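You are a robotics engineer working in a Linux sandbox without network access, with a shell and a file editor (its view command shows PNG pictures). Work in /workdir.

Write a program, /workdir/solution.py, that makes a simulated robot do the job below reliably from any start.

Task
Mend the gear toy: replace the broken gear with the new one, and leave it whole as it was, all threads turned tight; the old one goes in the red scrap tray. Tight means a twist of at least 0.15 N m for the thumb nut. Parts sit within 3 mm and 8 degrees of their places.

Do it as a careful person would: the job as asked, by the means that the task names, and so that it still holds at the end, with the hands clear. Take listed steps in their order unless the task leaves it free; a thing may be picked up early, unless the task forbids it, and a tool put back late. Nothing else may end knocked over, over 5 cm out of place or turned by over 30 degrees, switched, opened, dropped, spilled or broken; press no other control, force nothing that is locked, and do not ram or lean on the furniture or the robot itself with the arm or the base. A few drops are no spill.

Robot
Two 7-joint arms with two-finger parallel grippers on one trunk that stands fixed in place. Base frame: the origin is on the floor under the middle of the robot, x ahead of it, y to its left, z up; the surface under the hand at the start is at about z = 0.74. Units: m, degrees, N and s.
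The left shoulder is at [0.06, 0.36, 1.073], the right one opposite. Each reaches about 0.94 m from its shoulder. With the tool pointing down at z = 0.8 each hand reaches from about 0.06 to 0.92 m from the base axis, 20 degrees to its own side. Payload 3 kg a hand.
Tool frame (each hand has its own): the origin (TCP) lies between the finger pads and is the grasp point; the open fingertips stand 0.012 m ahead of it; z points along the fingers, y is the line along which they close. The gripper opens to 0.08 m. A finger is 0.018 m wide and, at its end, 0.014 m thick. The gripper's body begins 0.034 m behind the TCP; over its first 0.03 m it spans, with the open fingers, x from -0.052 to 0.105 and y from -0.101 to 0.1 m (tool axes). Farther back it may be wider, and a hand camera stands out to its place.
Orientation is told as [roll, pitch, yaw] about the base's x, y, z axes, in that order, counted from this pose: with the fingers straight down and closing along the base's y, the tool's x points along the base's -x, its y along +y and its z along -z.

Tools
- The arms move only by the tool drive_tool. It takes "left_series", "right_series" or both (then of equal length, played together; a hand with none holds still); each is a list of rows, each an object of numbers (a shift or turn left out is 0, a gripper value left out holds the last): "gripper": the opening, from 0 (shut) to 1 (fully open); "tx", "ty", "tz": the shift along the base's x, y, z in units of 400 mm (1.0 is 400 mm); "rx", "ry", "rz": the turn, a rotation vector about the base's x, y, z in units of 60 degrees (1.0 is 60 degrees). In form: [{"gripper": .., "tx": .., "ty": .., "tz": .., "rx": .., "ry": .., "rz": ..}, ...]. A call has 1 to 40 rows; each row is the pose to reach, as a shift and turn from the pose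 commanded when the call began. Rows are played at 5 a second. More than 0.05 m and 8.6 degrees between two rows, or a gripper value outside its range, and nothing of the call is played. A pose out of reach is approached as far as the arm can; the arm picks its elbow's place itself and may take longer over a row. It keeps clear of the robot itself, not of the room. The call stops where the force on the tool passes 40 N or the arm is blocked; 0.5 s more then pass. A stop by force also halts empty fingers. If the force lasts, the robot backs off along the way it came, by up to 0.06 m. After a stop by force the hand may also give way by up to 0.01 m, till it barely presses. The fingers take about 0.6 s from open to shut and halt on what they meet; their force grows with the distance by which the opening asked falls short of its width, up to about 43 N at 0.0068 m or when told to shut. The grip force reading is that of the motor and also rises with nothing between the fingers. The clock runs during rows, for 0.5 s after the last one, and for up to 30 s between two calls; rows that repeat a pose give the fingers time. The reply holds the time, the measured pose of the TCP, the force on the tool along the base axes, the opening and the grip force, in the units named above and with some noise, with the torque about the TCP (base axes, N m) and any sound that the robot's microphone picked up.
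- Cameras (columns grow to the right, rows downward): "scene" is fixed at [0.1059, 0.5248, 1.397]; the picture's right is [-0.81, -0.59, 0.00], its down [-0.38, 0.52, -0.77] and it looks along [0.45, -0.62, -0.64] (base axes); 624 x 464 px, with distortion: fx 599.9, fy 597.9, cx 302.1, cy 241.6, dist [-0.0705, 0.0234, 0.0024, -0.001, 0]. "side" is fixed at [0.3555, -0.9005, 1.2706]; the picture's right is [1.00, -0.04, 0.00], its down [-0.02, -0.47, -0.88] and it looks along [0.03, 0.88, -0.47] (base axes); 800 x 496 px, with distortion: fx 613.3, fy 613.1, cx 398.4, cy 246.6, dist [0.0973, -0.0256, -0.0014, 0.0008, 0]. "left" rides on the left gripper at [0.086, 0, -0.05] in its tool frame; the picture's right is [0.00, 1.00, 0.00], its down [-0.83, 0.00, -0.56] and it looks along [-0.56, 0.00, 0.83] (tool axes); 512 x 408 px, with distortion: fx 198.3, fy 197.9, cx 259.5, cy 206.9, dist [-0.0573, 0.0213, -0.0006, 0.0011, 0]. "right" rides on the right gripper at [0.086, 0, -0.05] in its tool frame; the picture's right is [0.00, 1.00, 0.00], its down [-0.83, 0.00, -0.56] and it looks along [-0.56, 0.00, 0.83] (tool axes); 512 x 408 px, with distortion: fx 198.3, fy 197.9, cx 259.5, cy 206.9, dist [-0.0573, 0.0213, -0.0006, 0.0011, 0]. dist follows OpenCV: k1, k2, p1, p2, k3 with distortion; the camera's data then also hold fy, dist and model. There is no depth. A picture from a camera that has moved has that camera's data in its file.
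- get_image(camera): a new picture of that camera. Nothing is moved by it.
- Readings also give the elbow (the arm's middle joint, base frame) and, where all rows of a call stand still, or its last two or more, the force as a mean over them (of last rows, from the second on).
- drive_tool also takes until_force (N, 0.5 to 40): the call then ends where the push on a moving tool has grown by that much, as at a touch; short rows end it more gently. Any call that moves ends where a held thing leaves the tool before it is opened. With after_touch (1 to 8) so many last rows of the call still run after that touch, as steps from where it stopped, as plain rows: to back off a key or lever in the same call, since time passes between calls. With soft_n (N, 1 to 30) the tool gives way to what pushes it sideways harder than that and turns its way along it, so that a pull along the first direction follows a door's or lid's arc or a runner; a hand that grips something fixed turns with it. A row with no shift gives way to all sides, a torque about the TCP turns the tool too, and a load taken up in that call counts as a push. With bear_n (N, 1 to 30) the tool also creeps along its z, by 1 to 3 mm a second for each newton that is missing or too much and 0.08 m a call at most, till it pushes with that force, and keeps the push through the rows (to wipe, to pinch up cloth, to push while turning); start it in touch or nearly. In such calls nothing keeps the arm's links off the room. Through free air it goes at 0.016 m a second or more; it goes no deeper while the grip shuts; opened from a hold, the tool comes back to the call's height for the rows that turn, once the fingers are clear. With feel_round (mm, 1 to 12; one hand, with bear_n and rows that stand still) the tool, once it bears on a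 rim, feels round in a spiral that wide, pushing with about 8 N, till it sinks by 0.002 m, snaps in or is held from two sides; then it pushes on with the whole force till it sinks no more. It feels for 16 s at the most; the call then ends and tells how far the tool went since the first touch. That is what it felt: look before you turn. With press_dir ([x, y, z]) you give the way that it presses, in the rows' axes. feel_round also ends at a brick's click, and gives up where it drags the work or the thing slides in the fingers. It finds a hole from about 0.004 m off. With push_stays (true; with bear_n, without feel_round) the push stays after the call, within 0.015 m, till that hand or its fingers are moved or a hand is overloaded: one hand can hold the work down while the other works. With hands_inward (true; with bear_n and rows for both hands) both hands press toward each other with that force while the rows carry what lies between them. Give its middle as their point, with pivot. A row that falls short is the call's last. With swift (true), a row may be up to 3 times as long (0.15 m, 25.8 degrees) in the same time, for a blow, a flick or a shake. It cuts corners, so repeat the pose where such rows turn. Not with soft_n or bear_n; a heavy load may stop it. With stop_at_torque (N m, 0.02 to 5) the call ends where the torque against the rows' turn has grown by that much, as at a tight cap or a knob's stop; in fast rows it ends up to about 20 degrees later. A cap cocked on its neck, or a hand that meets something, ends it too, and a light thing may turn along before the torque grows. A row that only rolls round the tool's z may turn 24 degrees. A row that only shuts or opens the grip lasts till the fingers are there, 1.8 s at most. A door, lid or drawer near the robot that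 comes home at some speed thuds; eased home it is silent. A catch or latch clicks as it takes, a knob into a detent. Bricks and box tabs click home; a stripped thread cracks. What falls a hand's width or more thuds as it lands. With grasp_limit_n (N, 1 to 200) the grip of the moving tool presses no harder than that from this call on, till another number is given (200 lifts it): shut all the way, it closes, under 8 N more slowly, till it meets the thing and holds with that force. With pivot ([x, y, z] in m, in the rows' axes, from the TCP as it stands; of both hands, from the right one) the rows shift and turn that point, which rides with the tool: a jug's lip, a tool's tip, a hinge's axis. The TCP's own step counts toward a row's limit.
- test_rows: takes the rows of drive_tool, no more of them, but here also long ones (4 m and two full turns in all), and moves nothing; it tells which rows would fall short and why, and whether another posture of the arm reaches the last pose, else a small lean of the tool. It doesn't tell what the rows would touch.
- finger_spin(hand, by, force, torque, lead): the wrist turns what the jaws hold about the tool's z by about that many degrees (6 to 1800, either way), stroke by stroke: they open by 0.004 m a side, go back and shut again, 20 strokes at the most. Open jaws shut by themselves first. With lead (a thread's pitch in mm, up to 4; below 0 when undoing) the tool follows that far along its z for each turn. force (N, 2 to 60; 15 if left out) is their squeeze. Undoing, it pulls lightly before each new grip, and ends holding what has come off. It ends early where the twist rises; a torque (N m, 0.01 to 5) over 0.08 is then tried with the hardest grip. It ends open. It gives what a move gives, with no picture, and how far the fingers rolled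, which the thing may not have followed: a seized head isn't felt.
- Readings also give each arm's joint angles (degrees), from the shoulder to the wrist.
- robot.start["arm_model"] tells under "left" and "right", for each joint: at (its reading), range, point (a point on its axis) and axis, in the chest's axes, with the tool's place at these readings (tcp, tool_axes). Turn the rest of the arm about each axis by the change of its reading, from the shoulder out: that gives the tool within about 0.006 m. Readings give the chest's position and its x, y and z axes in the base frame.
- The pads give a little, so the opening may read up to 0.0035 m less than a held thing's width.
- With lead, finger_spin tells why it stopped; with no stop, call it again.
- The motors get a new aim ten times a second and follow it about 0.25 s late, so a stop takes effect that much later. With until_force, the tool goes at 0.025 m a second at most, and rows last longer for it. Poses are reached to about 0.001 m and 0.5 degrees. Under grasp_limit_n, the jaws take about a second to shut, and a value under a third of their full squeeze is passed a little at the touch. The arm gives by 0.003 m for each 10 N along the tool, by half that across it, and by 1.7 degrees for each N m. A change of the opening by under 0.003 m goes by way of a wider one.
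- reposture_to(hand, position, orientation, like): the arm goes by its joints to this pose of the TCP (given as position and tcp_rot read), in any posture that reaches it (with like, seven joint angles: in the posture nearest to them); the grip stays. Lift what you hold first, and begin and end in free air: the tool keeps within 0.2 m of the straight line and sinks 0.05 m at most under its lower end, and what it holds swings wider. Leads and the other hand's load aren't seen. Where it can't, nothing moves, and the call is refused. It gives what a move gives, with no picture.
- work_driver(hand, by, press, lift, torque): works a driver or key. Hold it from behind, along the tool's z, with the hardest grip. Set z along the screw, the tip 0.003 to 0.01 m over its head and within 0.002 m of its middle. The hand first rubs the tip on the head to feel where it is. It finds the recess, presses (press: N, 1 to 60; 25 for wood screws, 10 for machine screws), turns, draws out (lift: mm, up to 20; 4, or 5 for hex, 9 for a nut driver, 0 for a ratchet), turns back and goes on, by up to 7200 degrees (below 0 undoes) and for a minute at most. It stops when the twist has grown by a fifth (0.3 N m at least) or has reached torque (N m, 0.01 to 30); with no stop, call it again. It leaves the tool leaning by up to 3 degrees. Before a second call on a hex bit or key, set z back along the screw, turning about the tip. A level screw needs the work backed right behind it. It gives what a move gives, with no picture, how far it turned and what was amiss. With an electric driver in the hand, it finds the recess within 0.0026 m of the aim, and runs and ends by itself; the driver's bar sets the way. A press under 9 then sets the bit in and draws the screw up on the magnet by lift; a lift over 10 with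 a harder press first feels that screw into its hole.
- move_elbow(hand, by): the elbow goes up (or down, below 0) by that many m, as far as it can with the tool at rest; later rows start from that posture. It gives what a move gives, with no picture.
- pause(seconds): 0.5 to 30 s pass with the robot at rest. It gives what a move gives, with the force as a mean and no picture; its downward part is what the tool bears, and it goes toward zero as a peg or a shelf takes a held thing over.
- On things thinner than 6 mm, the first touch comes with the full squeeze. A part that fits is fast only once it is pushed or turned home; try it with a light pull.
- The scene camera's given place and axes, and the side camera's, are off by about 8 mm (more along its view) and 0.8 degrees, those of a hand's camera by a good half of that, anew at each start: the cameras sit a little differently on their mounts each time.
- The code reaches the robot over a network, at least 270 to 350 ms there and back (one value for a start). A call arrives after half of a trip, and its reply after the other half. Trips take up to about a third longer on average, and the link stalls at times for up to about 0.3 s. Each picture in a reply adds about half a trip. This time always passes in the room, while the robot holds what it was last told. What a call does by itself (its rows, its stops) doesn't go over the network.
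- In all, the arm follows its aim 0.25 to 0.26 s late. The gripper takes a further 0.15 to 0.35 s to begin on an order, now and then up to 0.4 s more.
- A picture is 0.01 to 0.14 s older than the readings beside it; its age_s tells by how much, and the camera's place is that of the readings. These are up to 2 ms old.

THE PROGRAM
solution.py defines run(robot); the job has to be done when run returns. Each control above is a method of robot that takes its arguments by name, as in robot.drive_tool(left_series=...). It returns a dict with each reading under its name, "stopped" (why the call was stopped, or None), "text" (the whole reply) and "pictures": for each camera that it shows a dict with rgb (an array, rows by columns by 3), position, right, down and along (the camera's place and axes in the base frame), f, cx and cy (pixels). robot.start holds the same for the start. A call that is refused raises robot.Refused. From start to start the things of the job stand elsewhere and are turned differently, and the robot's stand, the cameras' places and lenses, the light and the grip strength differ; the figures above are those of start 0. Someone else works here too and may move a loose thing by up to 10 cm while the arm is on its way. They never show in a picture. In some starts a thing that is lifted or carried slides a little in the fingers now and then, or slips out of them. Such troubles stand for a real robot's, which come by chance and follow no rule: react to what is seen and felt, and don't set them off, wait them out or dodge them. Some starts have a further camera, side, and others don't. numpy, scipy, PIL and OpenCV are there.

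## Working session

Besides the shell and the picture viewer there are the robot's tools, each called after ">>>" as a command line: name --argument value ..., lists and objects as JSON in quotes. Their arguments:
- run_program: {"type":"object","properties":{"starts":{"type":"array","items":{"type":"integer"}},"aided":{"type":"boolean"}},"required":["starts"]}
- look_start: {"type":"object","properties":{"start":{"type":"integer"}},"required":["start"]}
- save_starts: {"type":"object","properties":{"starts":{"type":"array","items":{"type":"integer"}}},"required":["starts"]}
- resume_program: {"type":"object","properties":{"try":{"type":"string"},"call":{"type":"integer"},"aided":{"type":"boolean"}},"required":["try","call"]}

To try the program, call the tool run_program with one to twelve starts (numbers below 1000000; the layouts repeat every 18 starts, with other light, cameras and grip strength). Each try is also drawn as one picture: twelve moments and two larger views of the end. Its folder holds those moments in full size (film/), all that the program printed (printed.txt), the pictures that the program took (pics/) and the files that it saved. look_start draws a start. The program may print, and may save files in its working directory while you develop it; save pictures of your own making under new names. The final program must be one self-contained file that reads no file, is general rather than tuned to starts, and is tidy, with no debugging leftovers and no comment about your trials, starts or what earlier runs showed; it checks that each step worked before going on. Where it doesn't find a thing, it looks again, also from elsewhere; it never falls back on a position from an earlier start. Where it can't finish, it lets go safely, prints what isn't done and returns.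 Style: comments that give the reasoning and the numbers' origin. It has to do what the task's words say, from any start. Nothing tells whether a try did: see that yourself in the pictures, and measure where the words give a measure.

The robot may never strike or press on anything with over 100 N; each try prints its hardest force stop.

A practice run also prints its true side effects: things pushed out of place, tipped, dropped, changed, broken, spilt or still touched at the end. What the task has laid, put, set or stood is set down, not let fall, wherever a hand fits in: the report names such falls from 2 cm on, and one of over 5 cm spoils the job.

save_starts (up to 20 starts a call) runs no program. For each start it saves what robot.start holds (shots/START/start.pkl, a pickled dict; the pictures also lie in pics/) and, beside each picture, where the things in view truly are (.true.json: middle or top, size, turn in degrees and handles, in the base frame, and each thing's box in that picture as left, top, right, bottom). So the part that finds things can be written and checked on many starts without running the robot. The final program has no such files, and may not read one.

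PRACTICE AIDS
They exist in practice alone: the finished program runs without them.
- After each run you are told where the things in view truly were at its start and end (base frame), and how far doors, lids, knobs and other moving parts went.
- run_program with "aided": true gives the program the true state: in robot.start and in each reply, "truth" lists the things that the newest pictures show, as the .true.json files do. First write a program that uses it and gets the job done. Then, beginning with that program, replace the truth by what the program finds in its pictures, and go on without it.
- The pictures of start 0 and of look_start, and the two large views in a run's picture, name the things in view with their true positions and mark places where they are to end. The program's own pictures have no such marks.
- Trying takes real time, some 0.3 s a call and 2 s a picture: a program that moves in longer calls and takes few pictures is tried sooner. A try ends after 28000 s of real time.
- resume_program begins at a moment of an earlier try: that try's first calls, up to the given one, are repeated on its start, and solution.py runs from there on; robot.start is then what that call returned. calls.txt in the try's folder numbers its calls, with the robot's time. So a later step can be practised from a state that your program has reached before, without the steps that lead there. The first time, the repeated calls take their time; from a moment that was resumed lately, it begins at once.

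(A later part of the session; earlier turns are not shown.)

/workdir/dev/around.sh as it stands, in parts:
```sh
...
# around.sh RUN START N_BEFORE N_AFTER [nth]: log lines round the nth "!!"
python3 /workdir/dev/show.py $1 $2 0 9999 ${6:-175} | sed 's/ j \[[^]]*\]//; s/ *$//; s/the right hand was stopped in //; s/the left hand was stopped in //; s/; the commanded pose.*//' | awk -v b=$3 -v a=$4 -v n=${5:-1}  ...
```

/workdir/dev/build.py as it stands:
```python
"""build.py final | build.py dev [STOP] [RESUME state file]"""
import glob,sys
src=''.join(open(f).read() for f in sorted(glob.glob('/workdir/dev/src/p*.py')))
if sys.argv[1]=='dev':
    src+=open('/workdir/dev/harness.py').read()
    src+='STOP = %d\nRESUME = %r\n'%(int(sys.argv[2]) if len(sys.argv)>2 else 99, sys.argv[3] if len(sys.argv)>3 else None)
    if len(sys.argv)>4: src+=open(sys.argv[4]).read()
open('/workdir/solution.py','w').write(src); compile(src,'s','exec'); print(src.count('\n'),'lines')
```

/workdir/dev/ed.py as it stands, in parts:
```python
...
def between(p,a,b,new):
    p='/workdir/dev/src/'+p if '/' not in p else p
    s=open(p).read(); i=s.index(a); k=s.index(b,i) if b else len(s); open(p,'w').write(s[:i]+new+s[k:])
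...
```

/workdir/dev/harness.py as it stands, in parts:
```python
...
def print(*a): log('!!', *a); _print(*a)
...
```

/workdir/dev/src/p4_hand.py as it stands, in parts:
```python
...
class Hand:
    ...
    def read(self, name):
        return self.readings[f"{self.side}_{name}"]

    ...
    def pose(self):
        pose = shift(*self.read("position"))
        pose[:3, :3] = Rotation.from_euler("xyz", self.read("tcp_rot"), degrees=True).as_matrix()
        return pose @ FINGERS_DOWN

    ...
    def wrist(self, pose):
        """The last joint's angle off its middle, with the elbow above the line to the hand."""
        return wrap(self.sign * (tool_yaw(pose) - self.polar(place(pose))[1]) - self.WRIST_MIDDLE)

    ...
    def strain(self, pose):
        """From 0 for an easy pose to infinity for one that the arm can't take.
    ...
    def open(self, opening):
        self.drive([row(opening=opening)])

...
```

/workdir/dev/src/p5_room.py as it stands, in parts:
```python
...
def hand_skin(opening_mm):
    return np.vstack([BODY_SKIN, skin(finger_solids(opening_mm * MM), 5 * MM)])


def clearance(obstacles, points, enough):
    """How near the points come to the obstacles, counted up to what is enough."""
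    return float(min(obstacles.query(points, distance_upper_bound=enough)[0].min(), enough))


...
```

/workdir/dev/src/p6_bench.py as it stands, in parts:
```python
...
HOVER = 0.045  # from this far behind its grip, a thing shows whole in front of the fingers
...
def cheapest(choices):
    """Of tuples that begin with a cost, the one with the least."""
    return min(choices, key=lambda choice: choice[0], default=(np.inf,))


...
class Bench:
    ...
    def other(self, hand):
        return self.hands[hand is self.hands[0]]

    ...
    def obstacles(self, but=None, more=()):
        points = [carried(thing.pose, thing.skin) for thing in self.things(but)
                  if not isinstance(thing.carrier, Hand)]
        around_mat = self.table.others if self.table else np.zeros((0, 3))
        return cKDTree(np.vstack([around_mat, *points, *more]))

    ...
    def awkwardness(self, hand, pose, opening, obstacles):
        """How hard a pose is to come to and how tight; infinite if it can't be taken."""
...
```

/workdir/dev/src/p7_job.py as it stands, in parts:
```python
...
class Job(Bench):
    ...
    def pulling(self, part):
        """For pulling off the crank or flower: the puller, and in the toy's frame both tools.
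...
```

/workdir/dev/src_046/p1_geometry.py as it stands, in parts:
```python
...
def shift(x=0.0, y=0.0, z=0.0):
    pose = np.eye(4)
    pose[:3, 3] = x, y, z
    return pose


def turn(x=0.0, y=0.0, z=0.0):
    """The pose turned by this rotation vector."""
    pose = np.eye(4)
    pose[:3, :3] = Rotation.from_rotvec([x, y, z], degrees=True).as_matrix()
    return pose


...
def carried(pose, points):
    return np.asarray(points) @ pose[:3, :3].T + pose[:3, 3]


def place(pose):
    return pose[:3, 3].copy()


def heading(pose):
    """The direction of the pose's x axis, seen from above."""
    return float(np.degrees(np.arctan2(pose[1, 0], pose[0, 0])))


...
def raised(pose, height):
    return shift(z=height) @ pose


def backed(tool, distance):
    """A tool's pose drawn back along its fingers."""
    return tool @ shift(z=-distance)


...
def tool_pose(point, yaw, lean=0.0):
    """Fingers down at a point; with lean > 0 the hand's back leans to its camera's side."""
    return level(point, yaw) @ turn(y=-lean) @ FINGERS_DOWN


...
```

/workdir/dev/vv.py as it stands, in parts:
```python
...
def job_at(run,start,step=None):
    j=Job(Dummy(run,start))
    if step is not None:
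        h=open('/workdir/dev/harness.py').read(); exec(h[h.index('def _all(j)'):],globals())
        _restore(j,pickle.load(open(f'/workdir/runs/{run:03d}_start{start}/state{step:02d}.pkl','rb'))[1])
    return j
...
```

```bash
cd /workdir; cat > /tmp/a.py <<'E'
exec(open('/workdir/dev/vv.py').read())
A=[(46,s) for s in (108,109,112,114,118,119,120,122,123,124,125)]+[(45,s) for s in (39,43,44,49)]+[(44,38),(44,41),(42,45)]
for a in A:
    j=job_at(*a,1); toy=j.toy.pose; h=j.hands[0]; out=[]
    ob=j.obstacles(but=j.crank)
    for side in (20,28):
        T=toy@shift(-0.042,0,0.093)@turn(x=-side*np.sign(toy[0,1]))@tool_pose((0,0,0),0,32)
        out.append('%.1f/%.1f room %.0f'%(h.strain(T),h.strain(raised(T,.04)),1000*clearance(ob,carried(T,hand_skin(0)),.05)))
    print(a[1]%18,place(toy)[:2].round(2),round(heading(toy)),out)
E
python3 /tmp/a.py
```

```text
0 [ 0.39 -0.07] -114 ['1.7/1.7 room 16', '2.0/2.0 room 15']
1 [ 0.58 -0.12] -123 ['2.5/2.5 room 16', '3.0/3.0 room 15']
4 [ 0.45 -0.05] -65 ['1.2/1.2 room 5', '2.5/2.5 room 1']
6 [ 0.38 -0.  ] -85 ['2.1/2.1 room 16', '3.1/3.1 room 15']
10 [ 0.43 -0.07] -142 ['0.6/0.6 room 16', '0.6/0.6 room 6']
11 [ 0.37 -0.26] -83 ['1.1/1.1 room 16', '2.3/2.3 room 15']
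12 [ 0.5  -0.08] -102 ['2.0/2.0 room 16', '2.4/2.4 room 15']
14 [ 0.39 -0.18] -81 ['1.4/1.4 room 16', '2.6/2.6 room 15']
15 [ 0.38 -0.09] -90 ['2.0/2.0 room 16', '3.1/3.1 room 15']
16 [0.48 0.02] -77 ['2.1/2.1 room 8', '3.1/3.1 room 1']
17 [ 0.43 -0.11] -47 ['1.1/0.4 room 16', '1.8/1.1 room 15']
3 [ 0.44 -0.18] -100 ['2.1/2.1 room 16', '3.0/3.0 room 11']
7 [ 0.39 -0.07] -74 ['1.4/1.4 room 16', '2.7/2.7 room 15']
8 [ 0.44 -0.08] -93 ['2.1/2.1 room 16', '3.0/3.0 room 15']
13 [ 0.44 -0.2 ] -81 ['1.4/1.4 room 14', '2.7/2.7 room 9']
2 [ 0.4  -0.15] -88 ['1.9/1.9 room 16', '3.0/3.0 room 15']
5 [ 0.47 -0.05] -99 ['2.0/2.0 room 16', '2.6/2.6 room 15']
9 [ 0.48 -0.23] -71 ['0.9/0.9 room 16', '2.1/2.1 room 15']
```

```bash
cd /workdir; cat > /tmp/e.py <<'E'
exec(open('/workdir/dev/ed.py').read())
between(J,"        if part is self.flower:\n            spot =","        yaw = 0 if part is self.crank","""        height, asides = (0.0925, (28, 24, 20)) if part is self.flower else (0.060, (0,))
        obstacles, choices = self.obstacles(but=self.toy), []
        for lean, aside in itertools.product((32, 30, 28, 26), asides):
            press = (shift(-end * 0.042, 0, height) @ turn(x=-aside * np.sign(self.toy.pose[0, 1]))
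                     @ tool_pose((0, 0, 0), 90 - 90 * end, lean))
            cost = self.awkwardness(self.other(puller), self.toy.pose @ press, 0, obstacles)
            choices.append((cost - 3 * lean - 0.4 * aside, lean, press))
        _, lean, press = cheapest(choices)
""")
E
grep -c "spot =" dev/src/p7_job.py && python3 /tmp/e.py; grep -n "share + 0.2\|may just touch" dev/src/*.py | cut -c1-80; cat > /tmp/a.py <<'E'
exec(open('/workdir/dev/vv.py').read())
A=[(46,s) for s in (108,109,112,114,118,119,120,122,123,124,125)]+[(45,s) for s in (39,43,44,49)]+[(44,38),(44,41),(42,45)]
out=[]
for a in A:
    j=job_at(*a,1); r=[]
    for p in (j.flower,j.crank):
        h,g,P=j.pulling(p); z=P[:3,2]; r.append('%.0f/%.0f'%(abs(np.degrees(np.arcsin(z[0]))),abs(np.degrees(np.arctan2(z[1],-z[2])))))
    out.append('%d:%s'%(a[1]%18,','.join(r)))
print(' '.join(out))
E
python3 /tmp/a.py
```

```text
2
dev/src/p4_hand.py:206:                    break  # fingertips that reach down t
dev/src/p6_bench.py:281:            share, tool = slid if slid[0] > share + 0.2 
0:32/28,28/0 1:32/20,32/0 4:32/20,32/0 6:32/28,32/0 10:32/20,26/0 11:32/28,32/0 12:32/28,32/0 14:32/28,32/0 15:32/28,32/0 16:32/20,32/0 17:32/28,32/0 3:32/24,32/0 7:32/28,32/0 8:32/28,32/0 13:32/20,32/0 2:32/28,32/0 5:32/28,32/0 9:32/28,32/0
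```

```bash
cd /workdir; grep -h push_stays runs/046_start108/log.txt runs/046_start118/log.txt | cut -c1-70; cat > /tmp/a.py <<'E'
exec(open('/workdir/dev/vv.py').read())
for a in ((46,108),(46,118)):
    j=job_at(*a,1); h=j.hands[1]
    for lean in (32,30,28,26):
        T=j.toy.pose@shift(0.042,0,0.06)@tool_pose((0,0,0),180,lean); print(a,lean,'%.1f %.1f'%(h.strain(T),h.strain(backed(T,HOVER))),'%.1f'%j.awkwardness(h,T,0,j.obstacles(but=j.toy)),round(h.wrist(T)))
E
python3 /tmp/a.py
```

```text
#35 90s l x5 [0.4139, -0.0298, 0.8412] [-22.8, -29.8, -102.3] w 0.0001
#62 147s r x5 [0.378, -0.1061, 0.809] [0.0, -30.2, 66.2] w 0.0151 F [-
#38 92s l x5 [0.4633, -0.0422, 0.8411] [-22.4, -29.8, -130.5] w 0.0001
#66 150s r x5 [0.3943, -0.0905, 0.8088] [-0.1, -26.4, 37.6] w 0.0148 F
(46, 108) 32 inf 4.0 inf 18
(46, 108) 30 inf 3.1 inf 18
(46, 108) 28 2.5 2.4 2.5 18
(46, 108) 26 1.7 1.8 1.8 18
(46, 118) 32 inf inf inf 46
(46, 118) 30 inf 4.0 inf 46
(46, 118) 28 inf 2.8 inf 46
(46, 118) 26 2.2 1.9 2.2 46
```

```bash
cd /workdir; python3 dev/build.py dev
```

```text
2035 lines
```

>>> run_program --starts '[119,115,201,203,204,207,209,211,213,215]' --aided true

```text
start 119: the program ran to its end; ended at 942 s after 423 calls; force stops 0; side effects: none; picture: runs/048_start119/film.png
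truly, at the start (base frame, m): gear toy base middle [0.369, -0.26, 0.777], turned -83.0 degrees; crank gear middle [0.364, -0.218, 0.788], turned -68.0 degrees; flower gear middle [0.374, -0.302, 0.788], turned -68.0 degrees; new gear middle [0.409, -0.061, 0.759], turned 70.0 degrees; gear cover middle [0.369, -0.26, 0.795], turned -83.0 degrees; thumb nut middle [0.359, -0.177, 0.801], turned -83.0 degrees; thumb nut middle [0.379, -0.343, 0.801], turned -83.0 degrees; crank middle [0.368, -0.228, 0.819], turned -68.0 degrees; flower wheel middle [0.375, -0.303, 0.816], turned -68.0 degrees; broken gear middle [0.372, -0.26, 0.778], turned -83.0 degrees; scrap top [0.523, -0.075, 0.753], turned -113.0 degrees; repair board middle [0.415, -0.135, 0.744], turned -92.0 degrees; red scrap tray middle [0.523, -0.075, 0.761], turned -113.0 degrees; gear toy leaflet middle [0.749, -0.126, 0.873], turned -90.0 degrees
truly, at the end (base frame, m): gear toy base middle [0.369, -0.262, 0.777], turned -83.0 degrees; crank gear middle [0.364, -0.22, 0.788], turned -69.0 degrees; flower gear middle [0.373, -0.303, 0.788], turned -69.0 degrees; new gear middle [0.369, -0.262, 0.778], turned -15.0 degrees; gear cover middle [0.369, -0.262, 0.795], turned -84.0 degrees; thumb nut middle [0.359, -0.178, 0.801], turned -123.0 degrees; thumb nut middle [0.378, -0.345, 0.801], turned -72.0 degrees; crank middle [0.368, -0.23, 0.819], turned -68.0 degrees; flower wheel middle [0.374, -0.305, 0.816], turned -69.0 degrees; broken gear middle [0.528, -0.075, 0.763], turned -83.0 degrees; scrap top [0.523, -0.075, 0.753], turned -113.0 degrees; repair board middle [0.415, -0.135, 0.744], turned -92.0 degrees; tennis ball middle [0.462, 0.369, 0.777], turned 94.0 degrees; red scrap tray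 middle [0.523, -0.075, 0.761], turned -113.0 degrees; white odds dish middle [0.462, 0.369, 0.751], turned -85.0 degrees; gear toy leaflet middle [0.749, -0.126, 0.873], turned -90.0 degrees
DONE 941.8 real 1384 cpu 32 mem 243

start 115: the program ran to its end; ended at 1007 s after 441 calls; force stops 0; side effects: none; picture: runs/048_start115/film.png
truly, at the start (base frame, m): gear toy base middle [0.394, -0.071, 0.777], turned -74.0 degrees; crank gear middle [0.383, -0.031, 0.788], turned -59.0 degrees; flower gear middle [0.405, -0.112, 0.788], turned -59.0 degrees; new gear middle [0.543, -0.175, 0.759], turned -69.0 degrees; gear cover middle [0.394, -0.071, 0.795], turned -74.0 degrees; thumb nut middle [0.371, 0.01, 0.801], turned -74.0 degrees; thumb nut middle [0.417, -0.152, 0.801], turned -74.0 degrees; crank middle [0.388, -0.04, 0.819], turned -59.0 degrees; flower wheel middle [0.406, -0.113, 0.816], turned -59.0 degrees; broken gear middle [0.397, -0.07, 0.778], turned -74.0 degrees; scrap top [0.478, 0.192, 0.753], turned -89.0 degrees; red scrap tray middle [0.478, 0.192, 0.761], turned -89.0 degrees; gear toy leaflet middle [0.746, 0.038, 0.873], turned -105.0 degrees; repair board middle [0.404, -0.08, 0.744], turned -89.0 degrees; tennis ball middle [0.593, 0.441, 0.777], turned 86.0 degrees
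truly, at the end (base frame, m): gear toy base middle [0.396, -0.073, 0.777], turned -75.0 degrees; crank gear middle [0.385, -0.032, 0.788], turned -59.0 degrees; flower gear middle [0.407, -0.113, 0.788], turned -59.0 degrees; new gear middle [0.396, -0.072, 0.778], turned 38.0 degrees; gear cover middle [0.397, -0.073, 0.795], turned -75.0 degrees; thumb nut middle [0.373, 0.008, 0.801], turned -1.0 degrees; thumb nut middle [0.418, -0.154, 0.801], turned -1.0 degrees; crank middle [0.39, -0.041, 0.819], turned -59.0 degrees; flower wheel middle [0.408, -0.115, 0.816], turned -60.0 degrees; broken gear middle [0.481, 0.19, 0.763], turned -97.0 degrees; scrap top [0.479, 0.191, 0.753], turned -89.0 degrees; repair board middle [0.404, -0.08, 0.744], turned -89.0 degrees; red scrap tray middle [0.479, 0.191, 0.761], turned -89.0 degrees; gear toy leaflet middle [0.746, 0.038, 0.873], turned -105.0 degrees
DONE 1007.1 real 1425 cpu 56 mem 245

start 201: the program ran to its end; ended at 1066 s after 493 calls; force stops 0; side effects: none; picture: runs/048_start201/film.png
truly, at the start (base frame, m): gear toy base middle [0.437, -0.175, 0.777], turned -100.0 degrees; crank gear middle [0.445, -0.134, 0.788], turned -85.0 degrees; flower gear middle [0.43, -0.216, 0.788], turned -85.0 degrees; new gear middle [0.468, -0.34, 0.759], turned 55.0 degrees; gear cover middle [0.437, -0.175, 0.795], turned -100.0 degrees; thumb nut middle [0.452, -0.092, 0.801], turned -100.0 degrees; thumb nut middle [0.423, -0.258, 0.801], turned -100.0 degrees; crank middle [0.446, -0.144, 0.819], turned -85.0 degrees; flower wheel middle [0.43, -0.218, 0.816], turned -85.0 degrees; broken gear middle [0.44, -0.175, 0.778], turned -100.0 degrees; scrap top [0.531, 0.035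, 0.753], turned 87.0 degrees; red scrap tray middle [0.531, 0.035, 0.761], turned 87.0 degrees; repair board middle [0.469, -0.129, 0.744], turned -89.0 degrees
truly, at the end (base frame, m): gear toy base middle [0.448, -0.173, 0.777], turned -100.0 degrees; crank gear middle [0.456, -0.132, 0.788], turned -84.0 degrees; flower gear middle [0.441, -0.215, 0.788], turned -83.0 degrees; new gear middle [0.448, -0.173, 0.778], turned 35.0 degrees; gear cover middle [0.449, -0.173, 0.795], turned -100.0 degrees; thumb nut middle [0.462, -0.091, 0.801], turned 67.0 degrees; thumb nut middle [0.434, -0.256, 0.801], turned 164.0 degrees; crank middle [0.457, -0.143, 0.819], turned -84.0 degrees; flower wheel middle [0.442, -0.217, 0.816], turned -82.0 degrees; broken gear middle [0.537, 0.035, 0.763], turned -93.0 degrees; scrap top [0.532, 0.035, 0.753], turned 87.0 degrees; repair board middle [0.469, -0.129, 0.744], turned -89.0 degrees; red scrap tray middle [0.532, 0.035, 0.761], turned 87.0 degrees; tennis ball middle [0.726, 0.384, 0.777], turned 90.0 degrees; white odds dish middle [0.726, 0.384, 0.751], turned -89.0 degrees; gear toy leaflet middle [0.835, -0.004, 0.873], turned -79.0 degrees
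Trying again: the flower wheel didn't go on.
Trying again: the flower wheel didn't go on.
DONE 1066.1 real 1497 cpu 36 mem 245

start 203: the program ran to its end; ended at 939 s after 421 calls; force stops 0; side effects: none; picture: runs/048_start203/film.png
truly, at the start (base frame, m): gear toy base middle [0.467, -0.05, 0.777], turned -99.0 degrees; crank gear middle [0.473, -0.009, 0.788], turned -84.0 degrees; flower gear middle [0.461, -0.092, 0.788], turned -84.0 degrees; new gear middle [0.561, -0.237, 0.759], turned -10.0 degrees; gear cover middle [0.467, -0.05, 0.795], turned -99.0 degrees; thumb nut middle [0.48, 0.033, 0.801], turned -99.0 degrees; thumb nut middle [0.454, -0.133, 0.801], turned -99.0 degrees; crank middle [0.474, -0.019, 0.819], turned -84.0 degrees; flower wheel middle [0.461, -0.094, 0.816], turned -84.0 degrees; broken gear middle [0.47, -0.051, 0.778], turned -99.0 degrees; scrap top [0.394, 0.148, 0.753], turned -34.0 degrees; gear toy leaflet middle [0.778, 0.085, 0.873], turned -100.0 degrees; repair board middle [0.417, -0.016, 0.744], turned -89.0 degrees; red scrap tray middle [0.394, 0.148, 0.761], turned -34.0 degrees; tennis ball middle [0.609, 0.492, 0.777], turned 102.0 degrees
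truly, at the end (base frame, m): gear toy base middle [0.47, -0.05, 0.777], turned -97.0 degrees; crank gear middle [0.475, -0.008, 0.788], turned -83.0 degrees; flower gear middle [0.465, -0.092, 0.788], turned -83.0 degrees; new gear middle [0.47, -0.05, 0.778], turned -97.0 degrees; gear cover middle [0.469, -0.051, 0.795], turned -97.0 degrees; thumb nut middle [0.481, 0.033, 0.801], turned 31.0 degrees; thumb nut middle [0.46, -0.134, 0.801], turned 141.0 degrees; crank middle [0.477, -0.019, 0.819], turned -82.0 degrees; flower wheel middle [0.465, -0.094, 0.816], turned -81.0 degrees; broken gear middle [0.396, 0.15, 0.763], turned -94.0 degrees; scrap top [0.394, 0.148, 0.753], turned -34.0 degrees; repair board middle [0.418, -0.016, 0.744], turned -89.0 degrees; tennis ball middle [0.609, 0.492, 0.777], turned 102.0 degrees; white odds dish middle [0.609, 0.492, 0.751], turned -77.0 degrees; red scrap tray middle [0.394, 0.148, 0.761], turned -34.0 degrees; gear toy leaflet middle [0.778, 0.085, 0.873], turned -100.0 degrees
Trying again: the new gear has been moved.
DONE 938.9 real 1369 cpu 40 mem 245

start 204: the program ran to its end; ended at 1652 s after 737 calls; force stops 0; side effects: none; picture: runs/048_start204/film.png
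truly, at the start (base frame, m): gear toy base middle [0.38, -0.002, 0.777], turned -85.0 degrees; crank gear middle [0.376, 0.04, 0.788], turned -70.0 degrees; flower gear middle [0.384, -0.044, 0.788], turned -70.0 degrees; new gear middle [0.417, -0.183, 0.759], turned 124.0 degrees; gear cover middle [0.38, -0.002, 0.795], turned -85.0 degrees; thumb nut middle [0.372, 0.082, 0.801], turned -85.0 degrees; thumb nut middle [0.388, -0.085, 0.801], turned -85.0 degrees; crank middle [0.38, 0.03, 0.819], turned -70.0 degrees; flower wheel middle [0.385, -0.045, 0.816], turned -70.0 degrees; broken gear middle [0.383, -0.001, 0.778], turned -85.0 degrees; scrap top [0.533, 0.125, 0.753], turned 90.0 degrees; red scrap tray middle [0.533, 0.125, 0.761], turned 90.0 degrees; gear toy leaflet middle [0.747, 0.068, 0.873], turned -89.0 degrees; repair board middle [0.41, 0.003, 0.744], turned -90.0 degrees; tennis ball middle [0.57, 0.516, 0.777], turned 104.0 degrees; white odds dish middle [0.57, 0.516, 0.751], turned -75.0 degrees
truly, at the end (base frame, m): gear toy base middle [0.391, -0.007, 0.777], turned -87.0 degrees; crank gear middle [0.388, 0.035, 0.788], turned -72.0 degrees; flower gear middle [0.393, -0.049, 0.788], turned -81.0 degrees; new gear middle [0.391, -0.007, 0.778], turned 142.0 degrees; gear cover middle [0.391, -0.008, 0.795], turned -86.0 degrees; thumb nut middle [0.386, 0.077, 0.801], turned 47.0 degrees; thumb nut middle [0.396, -0.091, 0.801], turned -42.0 degrees; crank middle [0.435, 0.238, 0.765], turned -85.0 degrees; flower wheel middle [0.502, -0.238, 0.768], turned -69.0 degrees; broken gear middle [0.54, 0.128, 0.763], turned -60.0 degrees; scrap top [0.533, 0.125, 0.753], turned 90.0 degrees; red scrap tray middle [0.533, 0.125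, 0.761], turned 90.0 degrees; repair board middle [0.411, 0.003, 0.744], turned -90.0 degrees; white odds dish middle [0.57, 0.516, 0.751], turned -75.0 degrees; gear toy leaflet middle [0.747, 0.068, 0.873], turned -89.0 degrees
Trying again: the thumb nut didn't go on.
Trying again: the thumb nut didn't go on.
Trying again: the crank isn't where it was.
Trying again: the crank isn't where it was.
Trying again: the crank isn't where it was.
Trying again: the crank isn't where it was.
Trying again: the crank isn't where it was.
Trying again: the crank isn't where it was.
Trying again: the crank isn't where it was.
GAVE UP at 11 push the crank home the crank isn't where it was

start 207: the program ran to its end; ended at 951 s after 426 calls; force stops 0; side effects: none; picture: runs/048_start207/film.png
truly, at the start (base frame, m): gear toy base middle [0.475, -0.226, 0.777], turned -71.0 degrees; crank gear middle [0.461, -0.187, 0.788], turned -56.0 degrees; flower gear middle [0.489, -0.266, 0.788], turned -56.0 degrees; new gear middle [0.615, -0.181, 0.759], turned 60.0 degrees; gear cover middle [0.475, -0.226, 0.795], turned -71.0 degrees; thumb nut middle [0.447, -0.147, 0.801], turned -71.0 degrees; thumb nut middle [0.502, -0.306, 0.801], turned -71.0 degrees; crank middle [0.467, -0.196, 0.819], turned -56.0 degrees; flower wheel middle [0.49, -0.268, 0.816], turned -56.0 degrees; broken gear middle [0.478, -0.225, 0.778], turned -71.0 degrees; scrap top [0.581, 0.022, 0.753], turned -88.0 degrees; red scrap tray middle [0.581, 0.022, 0.761], turned -88.0 degrees; repair board middle [0.508, -0.25, 0.744], turned -88.0 degrees; gear toy leaflet middle [0.854, -0.104, 0.873], turned -74.0 degrees
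truly, at the end (base frame, m): gear toy base middle [0.477, -0.226, 0.777], turned -71.0 degrees; crank gear middle [0.463, -0.187, 0.788], turned -54.0 degrees; flower gear middle [0.491, -0.266, 0.788], turned -56.0 degrees; new gear middle [0.478, -0.226, 0.778], turned 64.0 degrees; gear cover middle [0.478, -0.227, 0.795], turned -71.0 degrees; thumb nut middle [0.45, -0.147, 0.801], turned -58.0 degrees; thumb nut middle [0.505, -0.305, 0.801], turned 53.0 degrees; crank middle [0.469, -0.196, 0.82], turned -60.0 degrees; flower wheel middle [0.492, -0.267, 0.816], turned -55.0 degrees; broken gear middle [0.586, 0.024, 0.763], turned -59.0 degrees; scrap top [0.581, 0.022, 0.753], turned -89.0 degrees; repair board middle [0.509, -0.25, 0.744], turned -89.0 degrees; red scrap tray middle [0.581, 0.022, 0.761], turned -89.0 degrees; tennis ball middle [0.751, 0.294, 0.777], turned 67.0 degrees; gear toy leaflet middle [0.854, -0.104, 0.873], turned -74.0 degrees; white odds dish middle [0.751, 0.294, 0.751], turned -112.0 degrees
DONE 950.5 real 1368 cpu 35 mem 245

start 209: the program ran to its end; ended at 918 s after 414 calls; force stops 0; side effects: none; picture: runs/048_start209/film.png
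truly, at the start (base frame, m): gear toy base middle [0.369, -0.26, 0.777], turned -83.0 degrees; crank gear middle [0.364, -0.218, 0.788], turned -68.0 degrees; flower gear middle [0.374, -0.302, 0.788], turned -68.0 degrees; new gear middle [0.409, -0.061, 0.759], turned 70.0 degrees; gear cover middle [0.369, -0.26, 0.795], turned -83.0 degrees; thumb nut middle [0.359, -0.177, 0.801], turned -83.0 degrees; thumb nut middle [0.379, -0.343, 0.801], turned -83.0 degrees; crank middle [0.368, -0.228, 0.819], turned -68.0 degrees; flower wheel middle [0.375, -0.303, 0.816], turned -68.0 degrees; broken gear middle [0.372, -0.26, 0.778], turned -83.0 degrees; scrap top [0.523, -0.075, 0.753], turned -113.0 degrees; red scrap tray middle [0.523, -0.075, 0.761], turned -113.0 degrees; repair board middle [0.415, -0.135, 0.744], turned -92.0 degrees; gear toy leaflet middle [0.749, -0.126, 0.873], turned -90.0 degrees
truly, at the end (base frame, m): gear toy base middle [0.373, -0.257, 0.777], turned -84.0 degrees; crank gear middle [0.369, -0.215, 0.788], turned -74.0 degrees; flower gear middle [0.377, -0.299, 0.788], turned -73.0 degrees; new gear middle [0.373, -0.257, 0.778], turned -13.0 degrees; gear cover middle [0.373, -0.257, 0.795], turned -84.0 degrees; thumb nut middle [0.364, -0.174, 0.801], turned -97.0 degrees; thumb nut middle [0.382, -0.341, 0.801], turned -70.0 degrees; crank middle [0.372, -0.226, 0.819], turned -73.0 degrees; flower wheel middle [0.378, -0.301, 0.816], turned -74.0 degrees; broken gear middle [0.527, -0.072, 0.763], turned -83.0 degrees; scrap top [0.523, -0.075, 0.753], turned -113.0 degrees; repair board middle [0.416, -0.135, 0.744], turned -92.0 degrees; tennis ball middle [0.462, 0.369, 0.777], turned 94.0 degrees; red scrap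 tray middle [0.523, -0.075, 0.761], turned -113.0 degrees; white odds dish middle [0.462, 0.369, 0.751], turned -85.0 degrees; gear toy leaflet middle [0.749, -0.126, 0.873], turned -90.0 degrees
DONE 917.5 real 1357 cpu 33 mem 242

start 211: the program ran to its end; ended at 958 s after 436 calls; force stops 0; side effects: none; picture: runs/048_start211/film.png
truly, at the start (base frame, m): gear toy base middle [0.436, -0.205, 0.777], turned -81.0 degrees; crank gear middle [0.429, -0.163, 0.788], turned -66.0 degrees; flower gear middle [0.443, -0.246, 0.788], turned -66.0 degrees; new gear middle [0.594, -0.359, 0.759], turned 2.0 degrees; gear cover middle [0.436, -0.205, 0.795], turned -81.0 degrees; thumb nut middle [0.422, -0.122, 0.801], turned -81.0 degrees; thumb nut middle [0.449, -0.288, 0.801], turned -81.0 degrees; crank middle [0.434, -0.173, 0.819], turned -66.0 degrees; flower wheel middle [0.443, -0.248, 0.816], turned -66.0 degrees; broken gear middle [0.439, -0.204, 0.778], turned -81.0 degrees; scrap top [0.476, 0.023, 0.753], turned 94.0 degrees; red scrap tray middle [0.476, 0.023, 0.761], turned 94.0 degrees; repair board middle [0.465, -0.138, 0.744], turned -90.0 degrees; gear toy leaflet middle [0.816, -0.05, 0.873], turned -100.0 degrees
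truly, at the end (base frame, m): gear toy base middle [0.437, -0.202, 0.777], turned -81.0 degrees; crank gear middle [0.431, -0.16, 0.788], turned -65.0 degrees; flower gear middle [0.444, -0.243, 0.788], turned -67.0 degrees; new gear middle [0.437, -0.201, 0.778], turned -80.0 degrees; gear cover middle [0.438, -0.202, 0.795], turned -81.0 degrees; thumb nut middle [0.424, -0.119, 0.801], turned 72.0 degrees; thumb nut middle [0.45, -0.285, 0.801], turned -79.0 degrees; crank middle [0.435, -0.17, 0.819], turned -66.0 degrees; flower wheel middle [0.444, -0.245, 0.816], turned -66.0 degrees; broken gear middle [0.48, 0.024, 0.763], turned -86.0 degrees; scrap top [0.476, 0.023, 0.753], turned 94.0 degrees; repair board middle [0.465, -0.138, 0.744], turned -90.0 degrees; red scrap tray middle [0.476, 0.023, 0.761], turned 94.0 degrees; folded red t-shirt middle [0.628, 0.694, 0.77], turned -89.0 degrees; folded red t-shirt middle [0.631, 0.698, 0.75], turned -91.0 degrees; tennis ball middle [0.622, 0.409, 0.777], turned 91.0 degrees
Trying again: the new gear has been moved.
Trying again: the new gear has been moved.
DONE 957.8 real 1389 cpu 40 mem 246

start 213: the program ran to its end; ended at 975 s after 439 calls; force stops 0; side effects: none; picture: runs/048_start213/film.png
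truly, at the start (base frame, m): gear toy base middle [0.38, -0.089, 0.777], turned -90.0 degrees; crank gear middle [0.38, -0.047, 0.788], turned -75.0 degrees; flower gear middle [0.381, -0.131, 0.788], turned -75.0 degrees; new gear middle [0.494, -0.236, 0.759], turned 116.0 degrees; gear cover middle [0.38, -0.089, 0.795], turned -90.0 degrees; thumb nut middle [0.38, -0.005, 0.801], turned -90.0 degrees; thumb nut middle [0.381, -0.173, 0.801], turned -90.0 degrees; crank middle [0.383, -0.058, 0.819], turned -75.0 degrees; flower wheel middle [0.381, -0.133, 0.816], turned -75.0 degrees; broken gear middle [0.383, -0.089, 0.778], turned -90.0 degrees; scrap top [0.474, 0.161, 0.753], turned -90.0 degrees; gear toy leaflet middle [0.743, 0.01, 0.873], turned -87.0 degrees; red scrap tray middle [0.474, 0.161, 0.761], turned -90.0 degrees; tennis ball middle [0.634, 0.42, 0.777], turned 101.0 degrees; white odds dish middle [0.634, 0.42, 0.751], turned -78.0 degrees; repair board middle [0.396, -0.11, 0.744], turned -90.0 degrees
truly, at the end (base frame, m): gear toy base middle [0.381, -0.089, 0.777], turned -90.0 degrees; crank gear middle [0.382, -0.047, 0.788], turned -77.0 degrees; flower gear middle [0.382, -0.131, 0.788], turned -76.0 degrees; new gear middle [0.382, -0.089, 0.778], turned 158.0 degrees; gear cover middle [0.381, -0.09, 0.795], turned -90.0 degrees; thumb nut middle [0.381, -0.005, 0.801], turned 47.0 degrees; thumb nut middle [0.382, -0.173, 0.801], turned 92.0 degrees; crank middle [0.385, -0.057, 0.819], turned -73.0 degrees; flower wheel middle [0.382, -0.133, 0.816], turned -75.0 degrees; broken gear middle [0.478, 0.161, 0.763], turned -90.0 degrees; scrap top [0.475, 0.161, 0.753], turned -90.0 degrees; repair board middle [0.396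, -0.11, 0.744], turned -90.0 degrees; red scrap tray middle [0.475, 0.161, 0.761], turned -90.0 degrees; gear toy leaflet middle [0.743, 0.01, 0.873], turned -87.0 degrees
DONE 974.5 real 1421 cpu 41 mem 246

start 215: the program ran to its end; ended at 1011 s after 453 calls; force stops 0; side effects: none; picture: runs/048_start215/film.png
truly, at the start (base frame, m): gear toy base middle [0.434, -0.109, 0.777], turned -47.0 degrees; crank gear middle [0.406, -0.078, 0.788], turned -32.0 degrees; flower gear middle [0.463, -0.14, 0.788], turned -32.0 degrees; new gear middle [0.479, -0.272, 0.759], turned 138.0 degrees; gear cover middle [0.434, -0.109, 0.795], turned -47.0 degrees; thumb nut middle [0.377, -0.047, 0.801], turned -47.0 degrees; thumb nut middle [0.491, -0.171, 0.801], turned -47.0 degrees; crank middle [0.415, -0.084, 0.819], turned -32.0 degrees; flower wheel middle [0.465, -0.141, 0.816], turned -32.0 degrees; broken gear middle [0.437, -0.107, 0.778], turned -47.0 degrees; scrap top [0.544, 0.205, 0.753], turned -89.0 degrees; red scrap tray middle [0.544, 0.205, 0.761], turned -89.0 degrees; gear toy leaflet middle [0.782, 0.046, 0.873], turned -92.0 degrees; repair board middle [0.467, -0.066, 0.744], turned -89.0 degrees; tennis ball middle [0.744, 0.377, 0.777], turned 93.0 degrees; white odds dish middle [0.744, 0.377, 0.751], turned -86.0 degrees
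truly, at the end (base frame, m): gear toy base middle [0.436, -0.106, 0.777], turned -47.0 degrees; crank gear middle [0.408, -0.075, 0.788], turned -33.0 degrees; flower gear middle [0.465, -0.137, 0.788], turned -32.0 degrees; new gear middle [0.436, -0.106, 0.778], turned -161.0 degrees; gear cover middle [0.437, -0.107, 0.795], turned -47.0 degrees; thumb nut middle [0.379, -0.044, 0.801], turned 63.0 degrees; thumb nut middle [0.494, -0.168, 0.801], turned 25.0 degrees; crank middle [0.417, -0.08, 0.819], turned -31.0 degrees; flower wheel middle [0.466, -0.138, 0.816], turned -31.0 degrees; broken gear middle [0.546, 0.208, 0.763], turned -28.0 degrees; scrap top [0.545, 0.206, 0.753], turned -89.0 degrees; repair board middle [0.467, -0.065, 0.744], turned -89.0 degrees; folded red t-shirt middle [0.628, 0.744, 0.77], turned -89.0 degrees; folded red t-shirt middle [0.631, 0.748, 0.75], turned -91.0 degrees; tennis ball middle [0.744, 0.377, 0.777], turned 93.0 degrees; red scrap tray middle [0.545, 0.206, 0.761], turned -89.0 degrees
Trying again: the thumb nut isn't where it was.
Trying again: something slipped out of the right hand.
DONE 1010.9 real 1428 cpu 74 mem 246
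```

```bash
cd /workdir; grep -n '^!!\|^==' runs/048_start204/log.txt | cut -c1-70 | head -22; grep 'crank' runs/048_start204/log.txt | cut -c1-190 | sed -n 1,24p
```

```text
1:== 0 find the things call 0 real 0 cpu 1
35:== 1 pull off the flower wheel call 27 real 78 cpu 14
68:== 2 pull off the crank call 55 real 146 cpu 17
100:== 3 unscrew a thumb nut call 82 real 263 cpu 23
156:== 4 unscrew a thumb nut call 134 real 461 cpu 24
219:== 5 lift off the cover call 193 real 689 cpu 27
238:== 6 put the broken gear in the tray call 208 real 727 cpu 31
261:== 7 fit the new gear call 225 real 773 cpu 33
291:== 8 put the cover back call 246 real 827 cpu 34
315:== 9 screw a thumb nut tight call 264 real 864 cpu 35
350:!! Trying again: the thumb nut didn't go on.
386:!! Trying again: the thumb nut didn't go on.
448:== 10 screw a thumb nut tight call 378 real 1232 cpu 47
509:== 11 push the crank home call 434 real 1407 cpu 50
546:!! Trying again: the crank isn't where it was.
593:!! Trying again: the crank isn't where it was.
641:!! Trying again: the crank isn't where it was.
694:!! Trying again: the crank isn't where it was.
742:!! Trying again: the crank isn't where it was.
794:!! Trying again: the crank isn't where it was.
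842:!! Trying again: the crank isn't where it was.
889:!! GAVE UP at 11 push the crank home the crank isn't where it was
== 2 pull off the crank call 55 real 146 cpu 17
   hold crank share 0.46 in tool [ 5.3 -0.  17.8] was [ 5.8  0.  18.3] turned [ 0.  -0.9  1. ] (461.2 285.2 769.1 y-70.0 t1.1) TRUE [0.465, 0.277] y-70.0 t1 z[0.768, 0.813]
   measure crank True 0.45 0.45 0.22 0.31 (465.3 291.1 749.0 y-70.4 t0.0) change (-1.0 3.2 0.0 y-1.3 t0.0) TRUE [0.466, 0.28] y-69.0 t0 z[0.749, 0.793]
   measure crank gear False 0.00 (383.9 38.4 768.0 y-69.5 t0.0) change (-0.0 0.0 0.0 y-0.0 t0.0) TRUE [0.384, 0.038] y-77.0 t0 z[0.768, 0.808]
== 11 push the crank home call 434 real 1407 cpu 50
   grip crank left lean part -0 world -0 h 14 w 21 resid 0 awk 0.0
   measure crank True 0.37 0.37 0.37 0.15 (465.8 291.1 749.0 y-70.1 t0.0) change (0.2 0.4 0.0 y0.3 t0.0) TRUE [0.466, 0.28] y-69.0 t0 z[0.749, 0.793]
   hold crank share 0.52 in tool [ 2.6  0.4 14.1] was [ 0.1  0.  19.5] turned [-0.7 12.  -7.2] (386.9 40.4 837.7 y-63.0 t11.6) TRUE [0.394, 0.025] y-60.0 t7 z[0.83, 0.879]
   hold crank share 0.47 in tool [ 2.3  0.4 13.7] was [ 2.6  0.4 14.1] turned [-0.   0.6  0.1] (448.0 274.6 769.1 y-71.6 t0.6) TRUE [0.452, 0.262] y-69.0 t5 z[0.764, 0.812]
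   measure crank False 0.13 0.20 0.16 0.16 (451.5 275.6 749.0 y-71.6 t0.0) change (0.0 0.0 0.0 y-0.0 t0.0) TRUE [0.461, 0.248] y-85.0 t42 z[0.733, 0.798]
!! Trying again: the crank isn't where it was.
   lie crank 0.75 0.75 0.73 0.75 0.74 0.33 0.73 -> 0.75 (457.0 268.8 755.5 y-85.2 t42.5) near (466.2 257.0 749.0 y-89.5 t0.0) TRUE [0.461, 0.248] y-85.0 t42 z[0.733, 0.798]
   recognise crank True (457.0 268.8 755.5 y-85.2 t42.5)TRUE [0.461, 0.248] y-85.0 t42 z[0.733, 0.798]
   grip crank left lean part 18 world -24 h 20 w 22 resid 0 awk 0.7
   measure crank True 0.78 (455.5 271.2 758.0 y-85.2 t42.5) change (-3.5 -1.3 -0.1 y0.0 t0.0) TRUE [0.461, 0.248] y-85.0 t42 z[0.733, 0.798]
   measure crank True 0.78 (455.5 271.2 758.0 y-85.2 t42.5) change (-3.5 -1.3 -0.1 y0.0 t0.0) TRUE [0.461, 0.248] y-85.0 t42 z[0.733, 0.798]
   hold crank share 0.35 in tool [ 6.2  0.4 24.3] was [ 7.1  0.2 25.2] turned [-0.   1.6  1.7] (391.0 35.6 832.6 y-73.5 t1.8) TRUE [0.394, 0.024] y-79.0 t8 z[0.829, 0.876]
   hold crank share 0.33 in tool [ 6.5 -0.  23.7] was [ 6.2  0.4 24.3] turned [ 0.1  1.8 -1.2] (488.0 287.6 772.9 y-70.6 t1.7) TRUE [0.492, 0.276] y-74.0 t7 z[0.768, 0.816]
   measure crank False 0.19 0.23 0.21 0.15 (486.1 287.0 749.0 y-71.3 t0.0) change (0.0 0.0 0.0 y-0.0 t0.0) TRUE [0.493, 0.261] y-73.0 t44 z[0.734, 0.796]
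!! Trying again: the crank isn't where it was.
   lie crank 0.81 0.79 0.81 0.81 0.80 0.80 0.43 -> 0.81 (491.5 283.0 755.9 y-72.7 t43.8) near (497.6 268.7 749.0 y-83.4 t0.0) TRUE [0.493, 0.261] y-73.0 t44 z[0.734, 0.796]
   recognise crank True (491.5 283.0 755.9 y-72.7 t43.8)TRUE [0.493, 0.261] y-73.0 t44 z[0.734, 0.796]
   grip crank left lean part 13 world -31 h 20 w 21 resid 0 awk 1.1
   measure crank True 0.88 (491.0 285.6 758.9 y-72.7 t43.8) change (-3.9 0.2 0.4 y0.0 t0.0) TRUE [0.493, 0.261] y-73.0 t44 z[0.734, 0.796]
```

```bash
cd /workdir; sed -n '509,546p' runs/048_start204/log.txt | sed 's/ j \[[^]]*\]//; s/ Tz [-0-9.]*//; s/,//g; s/the left hand was stopped in //; s/; the commanded pose.*//' | cut -c1-185; grep "mount" runs/048_start204/log.txt | cut -c1-170; grep "measure toy" runs/048_start204/log.txt | cut -c4-150 | awk 'NR%2'
```

```text
== 11 push the crank home call 434 real 1407 cpu 50
   grip crank left lean part -0 world -0 h 14 w 21 resid 0 awk 0.0
#435 975s l x7 [0.465 0.2932 0.815] [0.1 0.1 -70.6] w 0.0367 F [-0.5 -0.2 -0.1]  
#436 pic49 left
   measure crank True 0.37 0.37 0.37 0.15 (465.8 291.1 749.0 y-70.1 t0.0) change (0.2 0.4 0.0 y0.3 t0.0) TRUE [0.466 0.28] y-69.0 t0 z[0.749 0.793]
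#437 978s l x9 [0.466 0.289 0.7755] [0.0 0.1 -70.1] w 0.0367 F [-0.2 -0.2 0.4] {'until_force': 6} 
#438 979s l x2 [0.4668 0.2905 0.7716] [0.0 0.1 -70.1] w 0.0367 F [-1.0 -0.2 0.4] {'until_force': 6} 
#439 980s l x2 [0.466 0.292 0.7686] [-0.3 -0.3 -70.1] w 0.0367 F [-0.8 -0.2 -0.7] {'until_force': 6} 
#440 982s l x2 [0.4654 0.2909 0.7685] [0.0 0.1 -70.1] w 0.0367 F [0.6 0.4 -0.8] {'until_force': 6} 
#441 984s l x2 [0.4653 0.2908 0.7685] [0.0 0.0 -70.1] w 0.0213 F [-0.18 -0.1 0.99] {'grasp_limit_n': 25} 
#442 986s l x5 [0.4647 0.2907 0.7845] [0.0 0.1 -70.1] w 0.0213 F [0.1 0.1 -0.1] {'until_force': 3} 
#443 989s r x13 [0.476 -0.3982 0.9294] [-0.1 0.2 46.8] w 0.0337 F [-0.1 -1.1 -0.3]  
#444 994s l x22 [0.3873 0.0379 0.8518] [0.0 -0.4 -70.4] w 0.0213 F [0.3 -0.1 -0.2]  
#445 pic50 left
   hold crank share 0.52 in tool [ 2.6  0.4 14.1] was [ 0.1  0.  19.5] turned [-0.7 12.  -7.2] (386.9 40.4 837.7 y-63.0 t11.6) TRUE [0.394 0.025] y-60.0 t7 z[0.83 0.879]
   measure toy True 0.59 (393.8 -5.3 749.0 y-87.7 t0.0) change (-0.6 3.3 0.0 y-1.3 t0.0) TRUE [0.391 -0.007] y-87.0 t0 z[0.749 0.805]
#446 996s l x2 [0.3873 0.0381 0.8516] [0.2 -0.1 -70.3] w 0.0211 F [-0.29 -0.03 -0.1] {'grasp_limit_n': 200} 
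#447 998s l x3 [0.3928 0.0359 0.8432] [0.0 -11.9 -79.2] w 0.0211 F [-0.7 0.7 -0.1]  
#448 999s l x3 [0.3916 0.0375 0.8347] [0.0 -11.9 -78.7] w 0.0211 F [-0.1 -0.1 0.3] {'until_force': 6} 
#449 1001s l x3 [0.3915 0.0379 0.8299] [0.4 -12.1 -79.2] w 0.0211 F [0.6 -0.5 -0.3] {'until_force': 6} 
#450 1002s l x2 [0.3922 0.0376 0.8259] [-0.3 -12.3 -79.1] w 0.0211 F [0.0 0.6 0.1] {'until_force': 6} 
#451 1003s l x2 [0.3909 0.0368 0.8258] [0.0 -11.9 -78.6] w 0.0211 F [1.2 -0.8 -0.7] {'until_force': 6} 
#452 1005s l x9 [0.391 0.0367 0.8258] [0.0 -11.9 -78.6] w 0.0211 F [-0.6 0.4 0.7] {'until_force': 4} ["stopped in row 3 (left hand): the force on the tool changed by as much as was aske
#453 1009s l x16 [0.3913 0.0367 0.8257] [0.0 -11.9 -78.6] w 0.0211 F [-0.8 0.3 3.6] {'bear_n': 5} 
#454 1010s l x9 [0.391 0.037 0.8257] [0.0 -11.9 -78.6] w 0.0211 F [0.2 0.4 1.6] {'until_force': 4} ["stopped in row 2 (left hand): the force on the tool changed by as much as was asked
#455 1014s l x16 [0.3903 0.0376 0.8254] [0.0 -11.9 -78.6] w 0.0211 F [0.1 0.5 3.4] {'bear_n': 5} 
#456 1015s l x9 [0.3904 0.0378 0.8255] [0.0 -11.9 -78.6] w 0.0211 F [-0.6 1.2 1.5] {'until_force': 4} ["stopped in row 2 (left hand): the force on the tool changed by as much as was ask
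#457 1017s l x4 [0.3911 0.0373 0.8324] [0.0 -11.9 -78.6] w 0.0211 F [-0.4 -0.9 0.2] {'until_force': 3} 
#458 1026s l x23 [0.4474 0.2751 0.783] [0.2 -12.1 -78.8] w 0.0211 F [-0.3 -0.5 0.4]  
#459 pic51 left
   hold crank share 0.47 in tool [ 2.3  0.4 13.7] was [ 2.6  0.4 14.1] turned [-0.   0.6  0.1] (448.0 274.6 769.1 y-71.6 t0.6) TRUE [0.452 0.262] y-69.0 t5 z[0.764 0.812]
#460 1028s l x5 [0.4511 0.2762 0.7675] [-0.1 -12.5 -78.7] w 0.0211 F [0.1 1.4 0.8] {'until_force': 3} ["stopped in row 5 (left hand): the force on the tool changed by as much as was ask
#461 1030s l x12 [0.451 0.2762 0.7675] [-0.1 -12.5 -78.7] w 0.0211 F [-0.1 1.0 1.4] {'until_force': 2} ["stopped in row 2 (left hand): the force on the tool changed by as much as was as
#462 1031s l x1 [0.451 0.2762 0.7675] [-0.1 -12.5 -78.7] w 0.0371 F [-0.1 -0.03 -0.13]  
#463 1033s l x4 [0.4492 0.2862 0.8112] [-0.1 -12.5 -78.7] w 0.0371 F [0.0 -0.2 -0.5]  
#464 pic52 left
   measure crank False 0.13 0.20 0.16 0.16 (451.5 275.6 749.0 y-71.6 t0.0) change (0.0 0.0 0.0 y-0.0 t0.0) TRUE [0.461 0.248] y-85.0 t42 z[0.733 0.798]
!! Trying again: the crank isn't where it was.
   mount [ 1.08  0.84  0.28 -0.17  0.68  0.26] (380.8 -2.2 749.0 y-84.7 t0.0) TRUE [0.38, -0.002] y-85.0 t0 z[0.749, 0.805]
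   mount [ 6.96  4.72  1.23 -1.11  0.33  0.26] (384.7 -2.1 749.0 y-85.6 t0.0) TRUE [0.38, -0.002] y-85.0 t0 z[0.749, 0.805]
#359 813s l x14 [0.3838, 0.0798, 0.8147] [-0.1, 0.1, -142.8] w 0.0248 F [0.7, -2.3, -0.4] Tz -0.06 j [-25, 26, 57, 146, -65, 134] {'grasp_limit_n': 12, 'stop_at_torque': 
#417 949s r x14 [0.3955, -0.0902, 0.8144] [-0.2, -0.1, 31.2] w 0.0248 F [1.1, 0.6, 0.5] Tz 0.06 j [37, 13, 2, 150, 9, 136] {'grasp_limit_n': 12, 'stop_at_torque': 0.07} [
measure toy True 0.31 0.31 0.05 0.21 (383.6 -1.7 749.0 y-85.8 t0.0) change (-0.5 -1.1 0.0 y-0.2 t0.0) TRUE [0.38, -0.002] y-85.0 t0 z[0.749, 0.805]
measure toy True 0.86 (380.9 -2.1 749.0 y-84.8 t0.0) change (-0.1 -0.1 0.0 y-0.1 t0.0) TRUE [0.38, -0.002] y-85.0 t0 z[0.749, 0.805]
measure toy True 0.94 (382.1 -2.1 749.0 y-84.8 t0.0) change (0.1 -2.3 0.0 y0.2 t0.0) TRUE [0.381, -0.001] y-85.0 t0 z[0.749, 0.805]
measure toy True 0.31 0.30 0.30 0.31 (383.6 -3.0 749.0 y-84.5 t0.0) change (-0.3 2.0 0.0 y-0.7 t0.0) TRUE [0.383, -0.003] y-84.0 t0 z[0.749, 0.805]
measure toy True 0.55 (388.0 -3.4 749.0 y-84.5 t0.0) change (1.0 0.4 0.0 y0.9 t0.0) TRUE [0.388, -0.003] y-84.0 t0 z[0.749, 0.805]
measure toy True 0.68 (387.7 -3.4 749.0 y-84.3 t0.0) change (-0.2 -0.6 0.0 y0.2 t0.0) TRUE [0.388, -0.003] y-84.0 t0 z[0.749, 0.805]
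measure toy True 0.91 (389.6 -3.0 749.0 y-85.6 t0.0) change (-0.3 1.5 0.0 y-1.1 t0.0) TRUE [0.388, -0.003] y-84.0 t0 z[0.749, 0.805]
measure toy True 0.76 (390.5 -4.5 749.0 y-85.5 t0.0) change (1.5 0.7 0.0 y0.2 t0.0) TRUE [0.388, -0.003] y-85.0 t0 z[0.749, 0.805]
measure toy True 0.59 (393.8 -5.3 749.0 y-87.7 t0.0) change (-0.6 3.3 0.0 y-1.3 t0.0) TRUE [0.391, -0.007] y-87.0 t0 z[0.749, 0.805]
measure toy True 0.57 (394.7 -6.4 749.0 y-87.1 t0.0) change (-0.6 -0.4 0.0 y0.5 t0.0) TRUE [0.391, -0.007] y-87.0 t0 z[0.749, 0.805]
measure toy True 0.51 (394.8 -7.2 749.0 y-87.2 t0.0) change (0.1 -0.3 0.0 y0.1 t0.0) TRUE [0.391, -0.007] y-87.0 t0 z[0.749, 0.805]
measure toy True 0.62 (394.9 -7.1 749.0 y-87.8 t0.0) change (0.2 -0.4 0.0 y-0.3 t0.0) TRUE [0.391, -0.007] y-87.0 t0 z[0.749, 0.805]
```

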